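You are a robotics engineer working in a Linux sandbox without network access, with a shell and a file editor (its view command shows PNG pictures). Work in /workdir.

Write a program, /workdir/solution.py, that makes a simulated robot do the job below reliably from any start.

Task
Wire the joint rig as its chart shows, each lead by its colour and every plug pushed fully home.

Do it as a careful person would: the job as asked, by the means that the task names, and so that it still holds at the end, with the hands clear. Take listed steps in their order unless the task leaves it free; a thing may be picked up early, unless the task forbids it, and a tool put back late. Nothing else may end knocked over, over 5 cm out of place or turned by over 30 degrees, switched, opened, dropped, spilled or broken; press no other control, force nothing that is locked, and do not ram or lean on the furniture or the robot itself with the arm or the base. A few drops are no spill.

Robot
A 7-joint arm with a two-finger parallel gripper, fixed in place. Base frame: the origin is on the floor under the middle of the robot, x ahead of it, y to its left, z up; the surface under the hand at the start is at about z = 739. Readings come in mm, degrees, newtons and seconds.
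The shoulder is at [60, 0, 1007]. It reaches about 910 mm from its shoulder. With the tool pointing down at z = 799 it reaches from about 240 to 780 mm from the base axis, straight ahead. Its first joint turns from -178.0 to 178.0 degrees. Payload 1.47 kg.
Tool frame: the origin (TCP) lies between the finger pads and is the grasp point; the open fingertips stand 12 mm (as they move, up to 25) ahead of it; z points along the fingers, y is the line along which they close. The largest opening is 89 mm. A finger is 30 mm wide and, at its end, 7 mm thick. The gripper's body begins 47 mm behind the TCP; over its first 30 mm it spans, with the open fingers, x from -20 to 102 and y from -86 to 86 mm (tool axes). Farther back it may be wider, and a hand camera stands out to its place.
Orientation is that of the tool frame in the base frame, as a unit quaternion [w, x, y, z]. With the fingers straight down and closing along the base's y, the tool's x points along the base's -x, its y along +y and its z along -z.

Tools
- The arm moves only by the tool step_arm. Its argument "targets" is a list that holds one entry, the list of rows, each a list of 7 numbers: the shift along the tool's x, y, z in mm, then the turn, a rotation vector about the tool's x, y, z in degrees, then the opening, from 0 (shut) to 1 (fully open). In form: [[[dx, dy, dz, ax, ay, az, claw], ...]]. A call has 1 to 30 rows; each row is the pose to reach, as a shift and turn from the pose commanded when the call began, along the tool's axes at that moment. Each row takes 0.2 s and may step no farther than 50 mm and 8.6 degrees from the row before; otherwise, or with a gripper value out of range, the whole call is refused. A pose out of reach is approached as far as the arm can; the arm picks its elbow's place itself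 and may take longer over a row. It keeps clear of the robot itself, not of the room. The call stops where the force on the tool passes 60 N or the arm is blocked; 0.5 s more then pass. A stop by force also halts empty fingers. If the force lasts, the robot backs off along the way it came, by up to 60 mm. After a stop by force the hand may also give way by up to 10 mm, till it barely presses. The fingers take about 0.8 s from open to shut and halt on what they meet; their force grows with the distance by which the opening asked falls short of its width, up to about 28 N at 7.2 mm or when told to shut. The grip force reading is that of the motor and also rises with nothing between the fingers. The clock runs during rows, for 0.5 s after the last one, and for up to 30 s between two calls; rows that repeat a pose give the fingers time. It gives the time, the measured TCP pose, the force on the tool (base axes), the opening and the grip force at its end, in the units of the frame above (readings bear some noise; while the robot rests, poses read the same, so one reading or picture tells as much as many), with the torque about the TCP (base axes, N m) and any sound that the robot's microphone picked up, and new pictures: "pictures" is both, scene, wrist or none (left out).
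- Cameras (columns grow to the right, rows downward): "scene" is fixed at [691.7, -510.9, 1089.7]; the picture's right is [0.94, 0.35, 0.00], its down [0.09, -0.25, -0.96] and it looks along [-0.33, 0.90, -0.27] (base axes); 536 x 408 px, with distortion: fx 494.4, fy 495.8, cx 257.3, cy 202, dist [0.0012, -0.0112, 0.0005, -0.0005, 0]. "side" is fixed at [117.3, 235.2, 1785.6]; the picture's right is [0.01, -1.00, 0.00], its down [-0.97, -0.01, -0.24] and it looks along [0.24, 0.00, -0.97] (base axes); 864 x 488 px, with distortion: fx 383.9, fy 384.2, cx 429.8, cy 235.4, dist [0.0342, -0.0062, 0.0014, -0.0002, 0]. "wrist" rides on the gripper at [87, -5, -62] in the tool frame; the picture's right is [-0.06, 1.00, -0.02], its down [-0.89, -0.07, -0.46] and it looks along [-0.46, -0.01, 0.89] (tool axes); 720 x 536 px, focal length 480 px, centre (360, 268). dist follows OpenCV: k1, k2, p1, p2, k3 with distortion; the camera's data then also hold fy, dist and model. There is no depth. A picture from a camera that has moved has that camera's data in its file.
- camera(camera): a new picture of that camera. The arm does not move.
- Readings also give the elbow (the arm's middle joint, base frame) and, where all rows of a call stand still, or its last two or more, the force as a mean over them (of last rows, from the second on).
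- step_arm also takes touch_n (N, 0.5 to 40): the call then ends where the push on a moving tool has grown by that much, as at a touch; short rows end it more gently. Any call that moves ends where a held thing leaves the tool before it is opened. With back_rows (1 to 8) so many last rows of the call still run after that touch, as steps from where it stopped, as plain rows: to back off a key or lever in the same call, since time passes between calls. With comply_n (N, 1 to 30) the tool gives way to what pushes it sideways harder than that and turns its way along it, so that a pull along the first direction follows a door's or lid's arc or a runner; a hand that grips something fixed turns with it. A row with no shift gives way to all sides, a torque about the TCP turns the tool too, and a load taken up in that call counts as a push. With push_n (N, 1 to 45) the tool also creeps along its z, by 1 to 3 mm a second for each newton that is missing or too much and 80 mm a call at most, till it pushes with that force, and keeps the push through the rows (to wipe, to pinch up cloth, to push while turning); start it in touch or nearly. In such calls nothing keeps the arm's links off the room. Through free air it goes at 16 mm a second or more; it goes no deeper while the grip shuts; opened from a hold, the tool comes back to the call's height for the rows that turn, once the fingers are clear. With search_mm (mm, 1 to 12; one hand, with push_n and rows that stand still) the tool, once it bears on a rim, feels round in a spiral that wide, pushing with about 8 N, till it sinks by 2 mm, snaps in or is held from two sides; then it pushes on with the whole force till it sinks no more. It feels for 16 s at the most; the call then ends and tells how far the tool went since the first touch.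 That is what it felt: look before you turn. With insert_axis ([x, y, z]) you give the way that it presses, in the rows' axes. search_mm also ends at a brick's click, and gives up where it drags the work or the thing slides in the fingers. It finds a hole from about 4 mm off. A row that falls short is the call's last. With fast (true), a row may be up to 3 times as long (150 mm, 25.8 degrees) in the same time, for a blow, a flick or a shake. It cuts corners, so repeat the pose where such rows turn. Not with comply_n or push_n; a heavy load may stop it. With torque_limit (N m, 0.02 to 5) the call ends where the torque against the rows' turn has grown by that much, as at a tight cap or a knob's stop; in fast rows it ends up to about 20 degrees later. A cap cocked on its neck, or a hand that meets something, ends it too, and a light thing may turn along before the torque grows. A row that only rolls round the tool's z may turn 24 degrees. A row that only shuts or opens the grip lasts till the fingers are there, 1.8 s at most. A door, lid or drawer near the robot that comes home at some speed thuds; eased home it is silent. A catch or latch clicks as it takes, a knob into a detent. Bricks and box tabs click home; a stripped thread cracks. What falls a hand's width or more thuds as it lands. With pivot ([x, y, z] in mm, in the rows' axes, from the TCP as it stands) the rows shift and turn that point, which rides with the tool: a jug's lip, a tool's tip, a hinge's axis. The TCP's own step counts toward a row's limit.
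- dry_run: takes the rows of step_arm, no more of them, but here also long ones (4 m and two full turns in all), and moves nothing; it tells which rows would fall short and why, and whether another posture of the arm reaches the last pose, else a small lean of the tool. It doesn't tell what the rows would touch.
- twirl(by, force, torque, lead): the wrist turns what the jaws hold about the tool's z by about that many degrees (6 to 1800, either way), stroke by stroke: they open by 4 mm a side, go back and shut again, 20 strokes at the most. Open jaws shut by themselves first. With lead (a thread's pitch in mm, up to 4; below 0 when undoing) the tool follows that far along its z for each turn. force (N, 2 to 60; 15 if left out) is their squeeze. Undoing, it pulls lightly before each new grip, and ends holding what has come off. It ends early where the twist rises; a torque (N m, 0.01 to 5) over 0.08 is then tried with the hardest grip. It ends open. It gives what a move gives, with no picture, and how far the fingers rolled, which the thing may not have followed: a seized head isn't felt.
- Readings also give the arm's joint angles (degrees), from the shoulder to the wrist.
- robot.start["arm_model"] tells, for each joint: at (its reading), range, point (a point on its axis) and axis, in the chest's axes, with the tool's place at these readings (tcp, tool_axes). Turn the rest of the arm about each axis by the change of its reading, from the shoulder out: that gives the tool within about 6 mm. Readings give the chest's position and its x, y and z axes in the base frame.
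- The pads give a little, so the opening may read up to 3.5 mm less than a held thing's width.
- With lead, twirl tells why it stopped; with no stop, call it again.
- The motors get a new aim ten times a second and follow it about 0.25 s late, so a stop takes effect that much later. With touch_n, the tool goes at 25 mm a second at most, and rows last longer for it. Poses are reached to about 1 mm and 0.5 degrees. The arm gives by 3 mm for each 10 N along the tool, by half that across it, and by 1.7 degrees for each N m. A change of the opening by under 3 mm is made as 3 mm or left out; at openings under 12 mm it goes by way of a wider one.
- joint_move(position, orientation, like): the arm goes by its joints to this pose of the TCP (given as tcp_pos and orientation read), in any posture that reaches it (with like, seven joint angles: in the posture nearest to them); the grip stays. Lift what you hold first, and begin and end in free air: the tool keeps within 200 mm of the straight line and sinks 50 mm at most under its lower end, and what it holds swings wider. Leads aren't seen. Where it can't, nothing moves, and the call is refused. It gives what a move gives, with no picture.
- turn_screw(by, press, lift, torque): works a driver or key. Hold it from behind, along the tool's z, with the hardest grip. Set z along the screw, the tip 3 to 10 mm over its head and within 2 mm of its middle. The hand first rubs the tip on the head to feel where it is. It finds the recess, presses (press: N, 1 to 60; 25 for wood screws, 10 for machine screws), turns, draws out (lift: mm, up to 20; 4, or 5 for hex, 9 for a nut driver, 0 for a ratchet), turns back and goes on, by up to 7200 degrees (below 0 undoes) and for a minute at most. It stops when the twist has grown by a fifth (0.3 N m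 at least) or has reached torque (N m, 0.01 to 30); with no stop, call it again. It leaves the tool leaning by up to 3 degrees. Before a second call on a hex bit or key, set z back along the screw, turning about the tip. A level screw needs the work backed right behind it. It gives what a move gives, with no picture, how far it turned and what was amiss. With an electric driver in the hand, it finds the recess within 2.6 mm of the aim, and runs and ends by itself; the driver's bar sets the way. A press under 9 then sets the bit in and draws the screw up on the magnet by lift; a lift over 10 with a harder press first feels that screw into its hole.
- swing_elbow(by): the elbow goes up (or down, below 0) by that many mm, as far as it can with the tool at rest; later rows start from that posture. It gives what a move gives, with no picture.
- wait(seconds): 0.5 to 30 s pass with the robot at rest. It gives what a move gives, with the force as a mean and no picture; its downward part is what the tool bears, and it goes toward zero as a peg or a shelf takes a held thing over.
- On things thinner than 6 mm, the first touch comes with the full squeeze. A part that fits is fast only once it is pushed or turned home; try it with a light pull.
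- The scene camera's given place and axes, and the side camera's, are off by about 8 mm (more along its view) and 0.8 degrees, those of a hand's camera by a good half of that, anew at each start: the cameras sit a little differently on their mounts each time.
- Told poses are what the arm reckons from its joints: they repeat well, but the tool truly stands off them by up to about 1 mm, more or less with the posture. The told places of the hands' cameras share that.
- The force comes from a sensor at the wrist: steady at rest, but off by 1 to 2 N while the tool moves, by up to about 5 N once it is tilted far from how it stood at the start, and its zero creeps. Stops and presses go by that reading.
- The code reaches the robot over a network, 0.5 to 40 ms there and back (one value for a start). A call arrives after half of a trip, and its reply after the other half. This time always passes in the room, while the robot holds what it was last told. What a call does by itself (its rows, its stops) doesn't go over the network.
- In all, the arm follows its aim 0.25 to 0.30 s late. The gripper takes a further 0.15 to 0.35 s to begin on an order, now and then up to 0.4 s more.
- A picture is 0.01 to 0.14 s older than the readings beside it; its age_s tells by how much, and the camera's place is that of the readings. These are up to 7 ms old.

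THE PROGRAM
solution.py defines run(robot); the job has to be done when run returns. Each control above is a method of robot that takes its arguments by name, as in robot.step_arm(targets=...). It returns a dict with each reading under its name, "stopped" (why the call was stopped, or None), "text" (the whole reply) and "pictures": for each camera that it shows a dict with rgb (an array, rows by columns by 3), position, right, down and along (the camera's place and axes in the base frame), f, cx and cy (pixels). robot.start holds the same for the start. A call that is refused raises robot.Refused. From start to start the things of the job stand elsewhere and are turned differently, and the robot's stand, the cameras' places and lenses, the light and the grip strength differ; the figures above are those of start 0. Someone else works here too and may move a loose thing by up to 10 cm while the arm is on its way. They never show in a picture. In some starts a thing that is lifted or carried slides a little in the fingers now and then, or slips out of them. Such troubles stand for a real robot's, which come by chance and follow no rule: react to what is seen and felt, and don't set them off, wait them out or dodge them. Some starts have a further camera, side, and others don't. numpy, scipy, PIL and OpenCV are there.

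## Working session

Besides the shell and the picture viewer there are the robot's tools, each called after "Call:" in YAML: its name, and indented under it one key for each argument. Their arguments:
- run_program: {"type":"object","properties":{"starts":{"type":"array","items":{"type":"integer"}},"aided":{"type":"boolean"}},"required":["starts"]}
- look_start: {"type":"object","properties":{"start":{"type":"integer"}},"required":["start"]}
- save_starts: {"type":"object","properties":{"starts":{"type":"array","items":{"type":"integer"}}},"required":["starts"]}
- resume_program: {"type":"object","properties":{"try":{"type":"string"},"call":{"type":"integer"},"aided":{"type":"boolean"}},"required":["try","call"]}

Start 0 reads:
time: 0.0
tcp_pos: [383.0, 37.0, 1059.1]
orientation: [0.001, -0.001, 1.0, 0.0]
contact_force: [0.0, 0.0, 0.0]
wrist_torque: [0.0, 0.0, 0.0]
gripper_width: 88.7
grasp_force: 0.1
joint angles: [79.4, -53.7, -45.7, 126.8, -35.5, 95.5, -135.7]
elbow: [58.1, -218.1, 1210.0]
chest position: [0.0, 0.1, 1006.9]
chest axes: [[1.0, 0.0005, 0.0], [-0.0005, 1.0, 0.0], [0.0, 0.0, 1.0]]
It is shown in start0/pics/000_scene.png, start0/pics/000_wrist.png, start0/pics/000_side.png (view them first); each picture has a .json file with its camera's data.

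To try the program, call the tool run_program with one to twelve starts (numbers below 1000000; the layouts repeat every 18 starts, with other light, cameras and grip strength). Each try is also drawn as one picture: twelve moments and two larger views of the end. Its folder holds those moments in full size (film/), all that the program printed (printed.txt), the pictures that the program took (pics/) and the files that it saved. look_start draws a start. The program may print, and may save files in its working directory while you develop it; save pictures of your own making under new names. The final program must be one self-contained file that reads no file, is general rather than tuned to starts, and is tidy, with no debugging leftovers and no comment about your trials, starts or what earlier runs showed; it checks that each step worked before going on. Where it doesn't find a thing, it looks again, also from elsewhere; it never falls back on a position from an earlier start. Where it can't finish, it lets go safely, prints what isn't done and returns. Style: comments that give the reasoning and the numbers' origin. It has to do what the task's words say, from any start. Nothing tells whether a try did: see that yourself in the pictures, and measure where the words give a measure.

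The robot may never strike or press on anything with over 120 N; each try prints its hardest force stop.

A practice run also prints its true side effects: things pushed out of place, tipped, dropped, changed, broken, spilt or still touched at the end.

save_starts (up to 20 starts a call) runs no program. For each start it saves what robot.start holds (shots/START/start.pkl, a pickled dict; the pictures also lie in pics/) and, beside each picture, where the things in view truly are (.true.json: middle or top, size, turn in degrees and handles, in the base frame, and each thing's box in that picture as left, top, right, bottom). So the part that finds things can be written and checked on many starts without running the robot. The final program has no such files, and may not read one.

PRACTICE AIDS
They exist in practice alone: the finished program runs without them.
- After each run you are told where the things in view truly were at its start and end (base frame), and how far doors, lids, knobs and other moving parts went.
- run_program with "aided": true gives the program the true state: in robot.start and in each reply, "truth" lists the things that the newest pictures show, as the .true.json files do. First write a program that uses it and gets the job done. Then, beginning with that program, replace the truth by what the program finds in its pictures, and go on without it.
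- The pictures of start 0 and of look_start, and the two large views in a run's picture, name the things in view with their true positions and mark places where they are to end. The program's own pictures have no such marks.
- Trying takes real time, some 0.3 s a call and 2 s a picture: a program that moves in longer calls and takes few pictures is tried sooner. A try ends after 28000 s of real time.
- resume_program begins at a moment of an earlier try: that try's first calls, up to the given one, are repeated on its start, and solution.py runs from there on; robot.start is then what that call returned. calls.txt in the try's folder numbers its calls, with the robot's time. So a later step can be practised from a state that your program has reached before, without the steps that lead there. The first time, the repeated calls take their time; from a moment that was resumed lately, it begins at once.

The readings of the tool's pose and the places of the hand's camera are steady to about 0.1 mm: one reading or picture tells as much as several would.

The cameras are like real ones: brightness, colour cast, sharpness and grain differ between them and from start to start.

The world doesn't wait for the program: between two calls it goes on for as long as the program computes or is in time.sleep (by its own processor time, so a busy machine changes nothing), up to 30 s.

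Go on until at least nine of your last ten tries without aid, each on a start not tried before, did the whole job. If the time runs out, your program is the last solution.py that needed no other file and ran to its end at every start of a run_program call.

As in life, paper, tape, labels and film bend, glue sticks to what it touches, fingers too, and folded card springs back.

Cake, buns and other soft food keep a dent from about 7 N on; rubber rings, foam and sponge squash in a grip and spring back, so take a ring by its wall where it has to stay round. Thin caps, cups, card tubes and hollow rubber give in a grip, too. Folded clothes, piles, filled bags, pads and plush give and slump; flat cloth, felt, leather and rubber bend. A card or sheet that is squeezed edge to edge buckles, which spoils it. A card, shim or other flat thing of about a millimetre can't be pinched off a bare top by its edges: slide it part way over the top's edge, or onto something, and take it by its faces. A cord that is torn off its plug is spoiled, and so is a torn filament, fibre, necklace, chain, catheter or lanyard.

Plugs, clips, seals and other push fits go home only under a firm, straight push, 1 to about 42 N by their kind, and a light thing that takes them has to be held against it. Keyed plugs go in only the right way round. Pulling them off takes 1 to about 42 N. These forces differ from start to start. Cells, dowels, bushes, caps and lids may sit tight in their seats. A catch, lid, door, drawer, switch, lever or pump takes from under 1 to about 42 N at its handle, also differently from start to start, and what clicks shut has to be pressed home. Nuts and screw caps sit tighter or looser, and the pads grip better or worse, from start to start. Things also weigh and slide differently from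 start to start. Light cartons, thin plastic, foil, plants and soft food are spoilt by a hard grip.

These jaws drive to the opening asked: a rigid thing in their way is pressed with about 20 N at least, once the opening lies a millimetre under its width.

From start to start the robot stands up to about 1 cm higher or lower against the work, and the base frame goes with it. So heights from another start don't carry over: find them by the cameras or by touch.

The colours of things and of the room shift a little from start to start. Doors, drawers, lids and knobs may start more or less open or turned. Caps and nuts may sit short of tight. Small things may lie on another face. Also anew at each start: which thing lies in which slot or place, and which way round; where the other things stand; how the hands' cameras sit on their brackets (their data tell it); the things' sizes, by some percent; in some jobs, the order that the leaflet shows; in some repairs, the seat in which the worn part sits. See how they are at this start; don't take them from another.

```bash
cd /workdir && ls -laR . | head -50 && for f in start0/pics/*.json; do echo $f; cat $f; echo; done; nproc; free -g; python3 -V
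```

```text
.:
total 16
drwxr-xr-x  4 agent agent 4096 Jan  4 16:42 .
drwxr-xr-x 22 root  root  4096 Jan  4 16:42 ..
drwxr-xr-x  2 agent agent 4096 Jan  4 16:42 pics
drwxr-xr-x  3 agent agent 4096 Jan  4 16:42 start0

./pics:
total 8
drwxr-xr-x 2 agent agent 4096 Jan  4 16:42 .
drwxr-xr-x 4 agent agent 4096 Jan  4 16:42 ..

./start0:
total 12
drwxr-xr-x 3 agent agent 4096 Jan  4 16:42 .
drwxr-xr-x 4 agent agent 4096 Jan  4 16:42 ..
drwxr-xr-x 2 agent agent 4096 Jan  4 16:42 pics

./start0/pics:
total 1444
drwxr-xr-x 2 agent agent   4096 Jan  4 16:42 .
drwxr-xr-x 3 agent agent   4096 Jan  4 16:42 ..
-rw-r--r-- 1 agent agent    274 Jan  1  1970 000_scene.json
-rw-r--r-- 1 agent agent 343991 Jan  1  1970 000_scene.png
-rw-r--r-- 1 agent agent    265 Jan  1  1970 000_side.json
-rw-r--r-- 1 agent agent 602519 Jan  1  1970 000_side.png
-rw-r--r-- 1 agent agent    196 Jan  1  1970 000_wrist.json
-rw-r--r-- 1 agent agent 505321 Jan  1  1970 000_wrist.png
start0/pics/000_scene.json
{"position": [691.7, -510.9, 1089.7], "right": [0.9385, 0.3454, 0.0], "down": [0.0938, -0.2548, -0.9624], "along": [-0.3324, 0.9032, -0.2715], "f": 494.4, "cx": 257.3, "cy": 202.0, "fy": 495.8, "dist": [0.0012, -0.0112, 0.0005, -0.0005, 0], "model": "radial", "age_s": 0.08}
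start0/pics/000_side.json
{"position": [117.3, 235.2, 1785.6], "right": [0.007, -1.0, 0.0], "down": [-0.97, -0.0068, -0.243], "along": [0.243, 0.0017, -0.97], "f": 383.9, "cx": 429.8, "cy": 235.4, "fy": 384.2, "dist": [0.0342, -0.0062, 0.0014, -0.0002, 0], "model": "radial", "age_s": 0.101}
start0/pics/000_wrist.json
{"position": [296.5, 31.2, 1121.6], "right": [0.0626, 0.9978, 0.0219], "down": [0.8843, -0.0656, 0.4623], "along": [0.4627, -0.0096, -0.8864], "f": 480.2, "cx": 360.0, "cy": 268.0, "age_s": 0.049}
2
               total        used        free      shared  buff/cache   available
Mem:               3           0           3           0           0           3
Swap:              0           0           0
Python 3.13.15
```

View /workdir/start0/pics/000_scene.png

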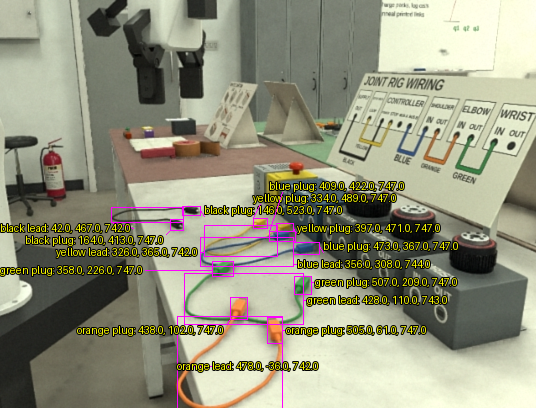

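View /workdir/start0/pics/000_wrist.png

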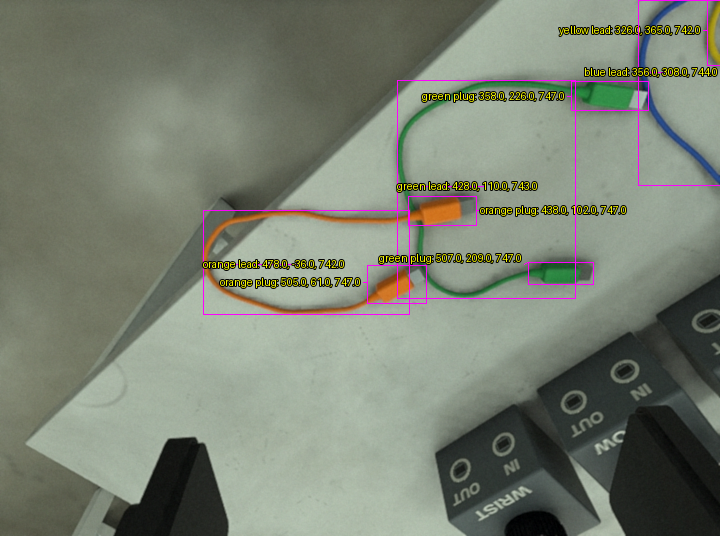

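View /workdir/start0/pics/000_side.png

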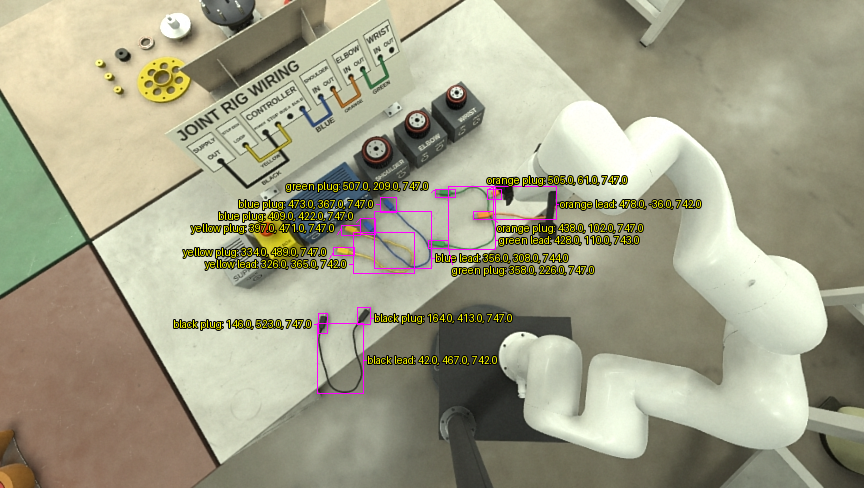

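Call:
save_starts:
  starts: [0,1,2,3,4,5,6,7,8,9,10,11,12,13,14,15,16,17]

```text
shots/0: start.pkl, pics/000_scene.true.json, pics/000_wrist.true.json, pics/000_side.true.json
shots/1: start.pkl, pics/000_scene.true.json, pics/000_wrist.true.json, pics/000_side.true.json
shots/2: start.pkl, pics/000_scene.true.json, pics/000_wrist.true.json, pics/000_side.true.json
shots/3: start.pkl, pics/000_scene.true.json, pics/000_wrist.true.json, pics/000_side.true.json
shots/4: start.pkl, pics/000_scene.true.json, pics/000_wrist.true.json, pics/000_side.true.json
shots/5: start.pkl, pics/000_scene.true.json, pics/000_wrist.true.json, pics/000_side.true.json
shots/6: start.pkl, pics/000_scene.true.json, pics/000_wrist.true.json, pics/000_side.true.json
shots/7: start.pkl, pics/000_scene.true.json, pics/000_wrist.true.json, pics/000_side.true.json
shots/8: start.pkl, pics/000_scene.true.json, pics/000_wrist.true.json, pics/000_side.true.json
shots/9: start.pkl, pics/000_scene.true.json, pics/000_wrist.true.json, pics/000_side.true.json
shots/10: start.pkl, pics/000_scene.true.json, pics/000_wrist.true.json, pics/000_side.true.json
shots/11: start.pkl, pics/000_scene.true.json, pics/000_wrist.true.json, pics/000_side.true.json
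shots/12: start.pkl, pics/000_scene.true.json, pics/000_wrist.true.json, pics/000_side.true.json
shots/13: start.pkl, pics/000_scene.true.json, pics/000_wrist.true.json, pics/000_side.true.json
shots/14: start.pkl, pics/000_scene.true.json, pics/000_wrist.true.json, pics/000_side.true.json
shots/15: start.pkl, pics/000_scene.true.json, pics/000_wrist.true.json, pics/000_side.true.json
shots/16: start.pkl, pics/000_scene.true.json, pics/000_wrist.true.json, pics/000_side.true.json
shots/17: start.pkl, pics/000_scene.true.json, pics/000_wrist.true.json, pics/000_side.true.json
```

```bash
cd /workdir && ls shots/0/pics; cat shots/0/pics/000_side.true.json; echo; cat shots/0/pics/000_wrist.true.json; echo; python3 -c "
import pickle, numpy as np
s=pickle.load(open('shots/0/start.pkl','rb'))
for k,v in s.items():
    if k=='pictures':
        for c,p in v.items():
            print(c,{a:(b.shape if a=='rgb' else b) for a,b in p.items()})
    else: print(k,repr(v))
"; pip list 2>/dev/null
```

```text
000_scene.json
000_scene.png
000_scene.true.json
000_side.json
000_side.png
000_side.true.json
000_wrist.json
000_wrist.png
000_wrist.true.json
{"time_s": 0.0, "things": [{"name": "black lead", "centre": [42.0, 467.0, 742.0], "corners": [[117.0, 528.0, 747.0], [-19.0, 487.0, 740.0], [-20.0, 428.0, 738.0], [140.0, 429.0, 747.0]], "top_z": 748.0, "box": [317, 323, 363, 393]}, {"name": "black plug", "centre": [146.0, 523.0, 747.0], "size": [16.0, 16.0, 42.0], "yaw": -100.0, "tilt": 90, "foot_top_z": [739.0, 755.0], "box": [318, 313, 327, 333]}, {"name": "black plug", "centre": [164.0, 413.0, 747.0], "size": [16.0, 16.0, 42.0], "yaw": -125.0, "tilt": 90, "foot_top_z": [739.0, 755.0], "box": [357, 307, 370, 324]}, {"name": "yellow lead", "centre": [326.0, 365.0, 742.0], "corners": [[385.0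, 443.0, 747.0], [327.0, 459.0, 747.0], [280.0, 309.0, 741.0], [328.0, 294.0, 741.0]], "top_z": 748.0, "box": [353, 232, 414, 273]}, {"name": "yellow plug", "centre": [334.0, 489.0, 747.0], "size": [16.0, 16.0, 46.0], "yaw": -13.0, "tilt": 90, "foot_top_z": [739.0, 755.0], "box": [333, 247, 354, 255]}, {"name": "yellow plug", "centre": [397.0, 471.0, 747.0], "size": [16.0, 16.0, 46.0], "yaw": -22.0, "tilt": 90, "foot_top_z": [739.0, 755.0], "box": [341, 225, 360, 235]}, {"name": "blue lead", "centre": [356.0, 308.0, 744.0], "corners": [[451.0, 346.0, 747.0], [386.0, 401.0, 747.0], [290.0, 286.0, 746.0], [330.0, 243.0, 742.0]], "top_z": 748.0, "box": [374, 211, 431, 268]}, {"name": "blue plug", "centre": [409.0, 422.0, 747.0], "size": [16.0, 16.0, 45.0], "yaw": -47.0, "tilt": 90, "foot_top_z": [739.0, 755.0], "box": [360, 218, 375, 234]}, {"name": "blue plug", "centre": [473.0, 367.0, 747.0], "size": [16.0, 16.0, 45.0], "yaw": -45.0, "tilt": 90, "foot_top_z": [739.0, 755.0], "box": [380, 197, 396, 212]}, {"name": "orange lead", "centre": [478.0, -36.0, 742.0], "corners": [[519.0, 34.0, 747.0], [442.0, 71.0, 747.0], [444.0, -93.0, 741.0], [501.0, -102.0, 741.0]], "top_z": 748.0, "box": [493, 186, 556, 219]}, {"name": "orange plug", "centre": [438.0, 102.0, 747.0], "size": [16.0, 16.0, 45.0], "yaw": 8.0, "tilt": 90, "foot_top_z": [739.0, 755.0], "box": [473, 211, 493, 219]}, {"name": "orange plug", "centre": [505.0, 61.0, 747.0], "size": [16.0, 16.0, 45.0], "yaw": 28.0, "tilt": 90, "foot_top_z": [739.0, 755.0], "box": [487, 189, 501, 199]}, {"name": "green lead", "centre": [428.0, 110.0, 743.0], "corners": [[505.0, 178.0, 747.0], [352.0, 196.0, 747.0], [364.0, 76.0, 741.0], [510.0, 89.0, 742.0]], "top_z": 748.0, "box": [448, 186, 495, 249]}, {"name": "green plug", "centre":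 [358.0, 226.0, 747.0], "size": [16.0, 16.0, 45.0], "yaw": -11.0, "tilt": 90, "foot_top_z": [739.0, 755.0], "box": [428, 240, 448, 248]}, {"name": "green plug", "centre": [507.0, 209.0, 747.0], "size": [16.0, 16.0, 45.0], "yaw": -4.0, "tilt": 90, "foot_top_z": [739.0, 755.0], "box": [435, 189, 455, 197]}]}
{"time_s": 0.0, "things": [{"name": "black lead", "centre": [42.0, 467.0, 742.0], "corners": [[117.0, 528.0, 747.0], [-19.0, 487.0, 740.0], [-20.0, 428.0, 738.0], [140.0, 429.0, 747.0]], "top_z": 748.0}, {"name": "black plug", "centre": [146.0, 523.0, 747.0], "size": [16.0, 16.0, 42.0], "yaw": -100.0, "tilt": 90, "foot_top_z": [739.0, 755.0]}, {"name": "black plug", "centre": [164.0, 413.0, 747.0], "size": [16.0, 16.0, 42.0], "yaw": -125.0, "tilt": 90, "foot_top_z": [739.0, 755.0]}, {"name": "yellow lead", "centre": [326.0, 365.0, 742.0], "corners": [[385.0, 443.0, 747.0], [327.0, 459.0, 747.0], [280.0, 309.0, 741.0], [328.0, 294.0, 741.0]], "top_z": 748.0, "box": [707, 0, 720, 65]}, {"name": "yellow plug", "centre": [334.0, 489.0, 747.0], "size": [16.0, 16.0, 46.0], "yaw": -13.0, "tilt": 90, "foot_top_z": [739.0, 755.0]}, {"name": "yellow plug", "centre": [397.0, 471.0, 747.0], "size": [16.0, 16.0, 46.0], "yaw": -22.0, "tilt": 90, "foot_top_z": [739.0, 755.0]}, {"name": "blue lead", "centre": [356.0, 308.0, 744.0], "corners": [[451.0, 346.0, 747.0], [386.0, 401.0, 747.0], [290.0, 286.0, 746.0], [330.0, 243.0, 742.0]], "top_z": 748.0, "box": [638, 0, 720, 185]}, {"name": "blue plug", "centre": [409.0, 422.0, 747.0], "size": [16.0, 16.0, 45.0], "yaw": -47.0, "tilt": 90, "foot_top_z": [739.0, 755.0]}, {"name": "blue plug", "centre": [473.0, 367.0, 747.0], "size": [16.0, 16.0, 45.0], "yaw": -45.0, "tilt": 90, "foot_top_z": [739.0, 755.0]}, {"name": "orange lead", "centre":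 [478.0, -36.0, 742.0], "corners": [[519.0, 34.0, 747.0], [442.0, 71.0, 747.0], [444.0, -93.0, 741.0], [501.0, -102.0, 741.0]], "top_z": 748.0, "box": [203, 210, 409, 314]}, {"name": "orange plug", "centre": [438.0, 102.0, 747.0], "size": [16.0, 16.0, 45.0], "yaw": 8.0, "tilt": 90, "foot_top_z": [739.0, 755.0], "box": [408, 196, 476, 225]}, {"name": "orange plug", "centre": [505.0, 61.0, 747.0], "size": [16.0, 16.0, 45.0], "yaw": 28.0, "tilt": 90, "foot_top_z": [739.0, 755.0], "box": [367, 265, 426, 303]}, {"name": "green lead", "centre": [428.0, 110.0, 743.0], "corners": [[505.0, 178.0, 747.0], [352.0, 196.0, 747.0], [364.0, 76.0, 741.0], [510.0, 89.0, 742.0]], "top_z": 748.0, "box": [397, 80, 575, 298]}, {"name": "green plug", "centre": [358.0, 226.0, 747.0], "size": [16.0, 16.0, 45.0], "yaw": -11.0, "tilt": 90, "foot_top_z": [739.0, 755.0], "box": [571, 81, 648, 110]}, {"name": "green plug", "centre": [507.0, 209.0, 747.0], "size": [16.0, 16.0, 45.0], "yaw": -4.0, "tilt": 90, "foot_top_z": [739.0, 755.0], "box": [528, 262, 593, 284]}]}
stopped None
text 'time: 0.0\ntcp_pos: [383.0, 37.0, 1059.1]\norientation: [0.001, -0.001, 1.0, 0.0]\ncontact_force: [0.0, 0.0, 0.0]\nwrist_torque: [0.0, 0.0, 0.0]\ngripper_width: 88.7\ngrasp_force: 0.1\njoint angles: [79.4, -53.7, -45.7, 126.8, -35.5, 95.5, -135.7]\nelbow: [58.1, -218.1, 1210.0]\nchest position: [0.0, 0.1, 1006.9]\nchest axes: [[1.0, 0.0005, 0.0], [-0.0005, 1.0, 0.0], [0.0, 0.0, 1.0]]'
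time 0.0
tcp_pos [383.0, 37.0, 1059.1]
orientation [0.001, -0.001, 1.0, 0.0]
contact_force [0.0, 0.0, 0.0]
wrist_torque [0.0, 0.0, 0.0]
gripper_width 88.7
grasp_force 0.1
joint angles [79.4, -53.7, -45.7, 126.8, -35.5, 95.5, -135.7]
elbow [58.1, -218.1, 1210.0]
chest position [0.0, 0.1, 1006.9]
chest axes [[1.0, 0.0005, 0.0], [-0.0005, 1.0, 0.0], [0.0, 0.0, 1.0]]
scene {'position': array([ 691.7, -510.9, 1089.7]), 'right': array([0.9385, 0.3454, 0.    ]), 'down': array([ 0.0938, -0.2548, -0.9624]), 'along': array([-0.3324,  0.9032, -0.2715]), 'f': 494.4, 'cx': 257.3, 'cy': 202.0, 'fy': 495.8, 'dist': array([ 0.0012, -0.0112,  0.0005, -0.0005,  0.    ]), 'model': 'radial', 'age_s': 0.08, 'rgb': (408, 536, 3)}
wrist {'position': array([ 296.5,   31.2, 1121.6]), 'right': array([0.0626, 0.9978, 0.0219]), 'down': array([ 0.8843, -0.0656,  0.4623]), 'along': array([ 0.4627, -0.0096, -0.8864]), 'f': 480.2, 'cx': 360.0, 'cy': 268.0, 'age_s': 0.049, 'rgb': (536, 720, 3)}
side {'position': array([ 117.3,  235.2, 1785.6]), 'right': array([ 0.007, -1.   ,  0.   ]), 'down': array([-0.97  , -0.0068, -0.243 ]), 'along': array([ 0.243 ,  0.0017, -0.97  ]), 'f': 383.9, 'cx': 429.8, 'cy': 235.4, 'fy': 384.2, 'dist': array([ 0.0342, -0.0062,  0.0014, -0.0002,  0.    ]), 'model': 'radial', 'age_s': 0.101, 'rgb': (488, 864, 3)}
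arm_model {'at': [79.44, -53.74, -45.67, 126.84, -35.48, 95.5, -135.73], 'range': [[-175.0, 175.0], [-116.0, 118.0], [-175.0, 175.0], [-3.0, 181.0], [-175.0, 175.0], [-95.0, 178.0], [-175.0, 175.0]], 'point': [[60.0, 0.0, 0.0], [60.0, 0.0, 0.0], [16.7, -232.2, 173.3], [57.6, -217.8, 202.9], [328.5, -16.0, 298.7], [328.5, -16.0, 298.7], [383.0, 37.1, 201.8]], 'axis': [[0.0, 0.0, 1.0], [-0.9831, 0.1833, 0.0], [-0.1478, -0.7927, 0.5915], [-0.6093, 0.544, 0.5768], [0.7121, 0.6955, 0.0963], [-0.6986, 0.7155, -0.0011], [0.001, -0.0005, -1.0]], 'slides': [False, False, False, False, False, False, False], 'tcp': [383.1, 37.0, 52.0], 'tool_axes': [[-1.0, -0.0008, -0.001], [-0.0008, 1.0, -0.0005], [0.001, -0.0005, -1.0]]}
```

```bash
cd /workdir && python3 -c "
import pickle, numpy as np
for i in range(18):
    s=pickle.load(open(f'shots/{i}/start.pkl','rb'))
    print(i, s['tcp_pos'], s['orientation'], s.get('joint angles'), s.get('chest position'))
    for c,p in s['pictures'].items():
        print('   ',c,p['rgb'].shape,np.round(p['position']),np.round(p['along'],2),p['f'],p['cx'],p['cy'],p.get('dist'))
"
```

```text
0 [383.0, 37.0, 1059.1] [0.001, -0.001, 1.0, 0.0] [79.4, -53.7, -45.7, 126.8, -35.5, 95.5, -135.7] [0.0, 0.1, 1006.9]
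    scene (408, 536, 3) [ 692. -511. 1090.] [-0.33  0.9  -0.27] 494.4 257.3 202.0 [ 0.0012 -0.0112  0.0005 -0.0005  0.    ]
    wrist (536, 720, 3) [ 296.   31. 1122.] [ 0.46 -0.01 -0.89] 480.2 360.0 268.0 None
    side (488, 864, 3) [ 117.  235. 1786.] [ 0.24  0.   -0.97] 383.9 429.8 235.4 [ 0.0342 -0.0062  0.0014 -0.0002  0.    ]
1 [346.3, 117.1, 1110.5] [0.0, 0.0, 1.0, 0.0] [65.0, -38.1, -27.9, 121.8, -16.8, 92.8, -138.4] [0.3, 0.1, 1007.0]
    scene (408, 536, 3) [ 385. -374. 1523.] [-0.05  0.71 -0.7 ] 392.8 265.8 199.9 [-0.0268  0.0006  0.0009 -0.0017  0.    ]
    wrist (536, 720, 3) [ 257.  123. 1174.] [ 0.54 -0.02 -0.84] 518.3 360.0 268.0 None
    side (488, 864, 3) [-410.  715. 1159.] [ 0.85 -0.39 -0.36] 559.7 457.0 254.2 [-0.0132  0.0077 -0.0004 -0.0002  0.    ]
2 [81.1, 394.0, 1037.3] [0.0, 0.001, 1.0, 0.0] [87.0, -16.4, 0.0, 122.2, 0.0, 74.1, -93.0] [-0.0, -0.1, 1006.9]
    scene (408, 536, 3) [ 289. -506. 1156.] [ 0.11  0.94 -0.32] 523.0 259.4 207.7 [-0.0064 -0.0028 -0.0008  0.0019  0.    ]
    wrist (536, 720, 3) [ -11.  395. 1101.] [ 0.48  0.06 -0.87] 484.5 360.0 268.0 None
    side (488, 864, 3) [ 187.  249. 1810.] [ 0.13  0.12 -0.98] 556.4 406.1 249.8 [ 0.0112  0.0029 -0.0007 -0.0007  0.    ]
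3 [346.8, 406.1, 1106.4] [0.0, 0.0, 1.0, 0.0] [54.3, 4.4, 0.5, 88.8, 0.0, 86.8, -125.2] [0.1, 0.0, 1006.9]
    scene (408, 536, 3) [ 705. -286. 1300.] [-0.4   0.79 -0.47] 496.9 269.3 212.3 [-0.0251 -0.0055  0.0012 -0.0005  0.    ]
    wrist (536, 720, 3) [ 254.  404. 1170.] [ 0.51 -0.06 -0.86] 464.1 360.0 268.0 None
    side (488, 864, 3) [1037. -886. 1605.] [-0.43  0.8  -0.43] 676.3 441.9 252.3 [ 0.0006 -0.0129  0.0007  0.0019  0.    ]
4 [362.0, 148.6, 1020.2] [0.0, 0.001, 1.0, 0.0] [67.0, -33.8, -32.4, 133.6, -17.9, 76.6, -136.4] [0.0, 0.1, 1007.0]
    scene (408, 536, 3) [ 663. -464. 1134.] [-0.29  0.91 -0.3 ] 504.1 259.1 199.5 [-0.0318  0.0087 -0.0007  0.0011  0.    ]
    wrist (536, 720, 3) [ 273.  143. 1084.] [ 0.47 -0.06 -0.88] 494.5 360.0 268.0 None
    side (488, 864, 3) [ 291.  172. 1811.] [ 0.04  0.19 -0.98] 405.3 441.5 240.2 [-0.0107 -0.0008  0.0002  0.0002  0.    ]
5 [232.4, 298.1, 1088.5] [-0.001, 0.0, 1.0, 0.0] [58.7, -25.8, 1.0, 121.7, 0.5, 84.1, -120.4] [-0.0, 0.1, 1007.0]
    scene (408, 536, 3) [ 449. -169. 1625.] [-0.1   0.55 -0.83] 364.2 258.3 198.7 [-0.0053 -0.002  -0.0006  0.0012  0.    ]
    wrist (536, 720, 3) [ 149.  294. 1150.] [ 0.57 -0.03 -0.82] 554.1 360.0 268.0 None
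    side (488, 864, 3) [ 473. -481. 1106.] [-0.14  0.96 -0.26] 683.1 413.9 258.6 [ 0.0292 -0.015  -0.0002  0.0005  0.    ]
6 [462.6, 57.6, 1080.3] [0.0, 0.0, 1.0, 0.0] [86.9, -35.4, -58.0, 111.1, -29.4, 89.7, -145.4] [0.2, 0.1, 1007.1]
    scene (408, 536, 3) [ 340. -635. 1446.] [ 0.19  0.77 -0.61] 445.8 281.7 197.9 [ 0.0102  0.0016  0.0013 -0.0012  0.    ]
    wrist (536, 720, 3) [ 376.   52. 1141.] [ 0.58 -0.05 -0.81] 442.5 360.0 268.0 None
    side (488, 864, 3) [ -97.  707. 1282.] [ 0.63 -0.63 -0.46] 624.6 427.4 234.2 [ 0.0598 -0.018   0.0001  0.0004  0.    ]
7 [427.2, 320.7, 1067.1] [0.0, 0.0, 1.0, 0.0] [39.2, 1.6, 2.0, 98.7, -0.1, 79.8, -138.8] [0.0, 0.2, 1007.2]
    scene (408, 536, 3) [-463.  483. 1956.] [ 0.54 -0.01 -0.84] 541.4 259.6 197.2 [-0.004  -0.0025  0.0004  0.0015  0.    ]
    wrist (536, 720, 3) [ 338.  319. 1133.] [ 0.48 -0.02 -0.88] 472.2 360.0 268.0 None
    side (488, 864, 3) [-579.  396. 1273.] [ 0.9   0.06 -0.43] 683.1 412.4 254.4 [-0.0178  0.0018 -0.0012  0.0008  0.    ]
8 [69.4, 386.4, 1118.6] [0.0, 0.0, 1.0, 0.0] [86.6, -17.0, 1.6, 109.4, 0.5, 87.5, -91.9] [-0.0, -0.2, 1006.8]
    scene (408, 536, 3) [-473.  403. 1432.] [ 0.77 -0.01 -0.64] 445.4 269.3 201.4 [ 0.0051 -0.0034  0.001   0.0001  0.    ]
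    wrist (536, 720, 3) [ -16.  382. 1179.] [ 0.52  0.03 -0.85] 526.2 360.0 268.0 None
    side (488, 864, 3) [-1173.   840.  1560.] [ 0.86 -0.26 -0.43] 656.4 426.6 245.3 [-0.0031  0.0107  0.0003 -0.0019  0.    ]
9 [387.3, 50.9, 1052.8] [0.001, 0.0, 1.0, 0.0] [80.9, -52.2, -46.6, 127.2, -35.2, 93.5, -134.5] [0.1, 0.1, 1006.9]
    scene (408, 536, 3) [-324.  562. 1847.] [ 0.62 -0.22 -0.75] 546.8 279.0 208.2 [-0.0261  0.0059  0.0001 -0.0006  0.    ]
    wrist (536, 720, 3) [ 302.   48. 1114.] [ 0.45  0.05 -0.89] 442.4 360.0 268.0 None
    side (488, 864, 3) [-204.  740. 1254.] [ 0.74 -0.52 -0.43] 633.5 429.8 243.6 [ 0.0259  0.009  -0.0012  0.0009  0.    ]
10 [417.4, 333.3, 1030.7] [0.0, 0.0, 1.0, 0.0] [41.3, 1.9, 1.8, 104.2, -0.1, 73.9, -136.9] [-0.0, 0.1, 1007.1]
    scene (408, 536, 3) [ 997. -828. 1837.] [-0.39  0.72 -0.58] 546.8 275.3 208.5 [-0.0588  0.0191 -0.0005  0.0002  0.    ]
    wrist (536, 720, 3) [ 325.  329. 1093.] [ 0.55  0.02 -0.84] 560.5 360.0 268.0 None
    side (488, 864, 3) [-551.  350. 1272.] [ 0.9   0.15 -0.4 ] 649.9 432.0 242.6 [ 0.0157 -0.0106  0.0009 -0.0007  0.    ]
11 [474.9, 48.7, 1039.4] [0.0, 0.0, 1.0, 0.0] [88.7, -36.9, -63.1, 115.6, -32.6, 84.3, -145.3] [0.1, -0.2, 1006.9]
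    scene (408, 536, 3) [-334.  683. 1454.] [ 0.68 -0.33 -0.65] 477.8 268.2 206.4 [-0.0554 -0.0005 -0.0015  0.0005  0.    ]
    wrist (536, 720, 3) [ 386.   54. 1102.] [ 0.47 -0.06 -0.88] 487.0 360.0 268.0 None
    side (488, 864, 3) [ 752. -418. 1180.] [-0.47  0.81 -0.36] 594.6 424.1 248.1 [ 0.0284 -0.0142  0.0017  0.0002  0.    ]
12 [199.3, 478.2, 1088.3] [0.0, 0.0, 1.0, 0.0] [72.9, 4.1, 0.9, 92.2, -0.1, 83.8, -106.2] [-0.0, 0.1, 1006.9]
    scene (408, 536, 3) [ 748. -603. 1609.] [-0.31  0.77 -0.56] 536.1 264.2 206.9 [-0.0299  0.0091 -0.0023 -0.0004  0.    ]
    wrist (536, 720, 3) [ 114.  476. 1152.] [ 0.55  0.03 -0.83] 491.8 360.0 268.0 None
    side (488, 864, 3) [-510.  324. 1122.] [ 0.96  0.1  -0.26] 656.4 445.9 245.9 [ 0.0306 -0.0086 -0.0002  0.0001  0.    ]
13 [124.1, 482.5, 1081.4] [-0.001, 0.0, 1.0, -0.001] [82.1, 1.8, 0.3, 96.1, 0.1, 82.3, -97.7] [-0.0, 0.0, 1007.0]
    scene (408, 536, 3) [-394.  678. 1494.] [ 0.66 -0.28 -0.7 ] 446.2 275.0 193.7 [-0.037   0.      0.0006 -0.0006  0.    ]
    wrist (536, 720, 3) [  35.  488. 1145.] [ 0.58 -0.02 -0.81] 446.3 360.0 268.0 None
    side (488, 864, 3) [ 332. -521. 1091.] [ 0.04  0.96 -0.26] 620.1 433.9 244.9 [-0.0074  0.0049 -0.0016 -0.0003  0.    ]
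14 [457.4, -6.7, 1074.5] [-0.001, -0.001, 1.0, -0.002] [80.6, -41.1, -57.3, 113.2, -33.7, 91.9, -150.2] [0.1, 0.1, 1007.1]
    scene (408, 536, 3) [-751.  979. 1938.] [ 0.67 -0.35 -0.65] 546.8 255.1 203.5 [ 0.0078 -0.0027 -0.0013  0.0002  0.    ]
    wrist (536, 720, 3) [ 364.   -3. 1136.] [ 0.44 -0.04 -0.9 ] 492.8 360.0 268.0 None
    side (488, 864, 3) [-276.  844. 1286.] [ 0.73 -0.46 -0.5 ] 584.7 414.5 243.4 [-0.0114 -0.0203  0.0006 -0.0009  0.    ]
15 [107.7, 345.0, 1071.2] [0.0, 0.0, 1.0, 0.0] [81.7, -25.4, 0.3, 124.2, 0.1, 81.2, -97.9] [-0.0, 0.1, 1006.9]
    scene (408, 536, 3) [-746.  528. 1608.] [ 0.81 -0.1  -0.58] 536.1 271.5 202.6 [-0.0301  0.0009 -0.0013  0.0011  0.    ]
    wrist (536, 720, 3) [  14.  350. 1138.] [ 0.53  0.06 -0.85] 534.0 360.0 268.0 None
    side (488, 864, 3) [-418.  878. 1186.] [ 0.77 -0.52 -0.37] 643.5 430.2 233.5 [-0.0126  0.0179 -0.0006  0.0012  0.    ]
16 [399.3, 62.0, 1066.6] [0.0, 0.0, 1.0, 0.0] [82.4, -48.0, -47.4, 123.1, -33.2, 93.2, -135.7] [-0.1, 0.2, 1006.9]
    scene (408, 536, 3) [ 296. -595. 1075.] [ 0.12  0.97 -0.22] 552.3 261.2 197.4 [-0.0507  0.0229 -0.0016  0.0004  0.    ]
    wrist (536, 720, 3) [ 308.   59. 1133.] [ 0.48  0.06 -0.88] 511.3 360.0 268.0 None
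    side (488, 864, 3) [ 353.    3. 1788.] [-0.05  0.32 -0.95] 506.0 445.9 239.9 [ 0.0246 -0.0154  0.0004 -0.0006  0.    ]
17 [85.9, 369.6, 1026.5] [0.0, 0.0, 1.0, 0.0] [85.3, -20.9, 0.7, 127.9, 0.2, 73.0, -94.2] [0.0, -0.0, 1007.2]
    scene (408, 536, 3) [ 676. -943. 1981.] [-0.17  0.72 -0.67] 536.1 270.5 201.5 [-0.0232  0.0062 -0.0017 -0.0003  0.    ]
    wrist (536, 720, 3) [  -3.  376. 1091.] [ 0.5   0.01 -0.86] 447.5 360.0 268.0 None
    side (488, 864, 3) [ 817. -780. 1367.] [-0.33  0.85 -0.41] 663.0 420.4 244.9 [ 0.0089 -0.0165  0.0004  0.0009  0.    ]
```

```bash
cd /workdir && mkdir -p v && cat > mont.py <<'E'
import sys, cv2, numpy as np
def mont(files, cols, out, scale=1.0, labels=None):
    ims=[cv2.imread(f) if isinstance(f,str) else f for f in files]
    h=max(i.shape[0] for i in ims); w=max(i.shape[1] for i in ims)
    rows=(len(ims)+cols-1)//cols
    M=np.zeros((rows*h,cols*w,3),np.uint8)
    for k,i in enumerate(ims):
        r,c=divmod(k,cols)
        M[r*h:r*h+i.shape[0],c*w:c*w+i.shape[1]]=i
        if labels: cv2.putText(M,str(labels[k]),(c*w+4,r*h+18),0,0.6,(0,0,255),2)
    if scale!=1: M=cv2.resize(M,None,fx=scale,fy=scale,interpolation=cv2.INTER_AREA if scale<1 else cv2.INTER_CUBIC)
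    cv2.imwrite(out,M)
if __name__=='__main__':
    mont(sys.argv[4:],int(sys.argv[2]),sys.argv[1],float(sys.argv[3]),[f.split('/')[-1][:-4] for f in sys.argv[4:]])
E
python3 -c "
from mont import *
for k in range(3):
    r=range(6*k,6*k+6)
    mont([f'shots/{i}/pics/000_side.png' for i in r],2,f'v/side{k}.png',1,list(r))
    mont([f'shots/{i}/pics/000_wrist.png' for i in r],2,f'v/wrist{k}.png',1,list(r))
"
```

```text
(no output)
```

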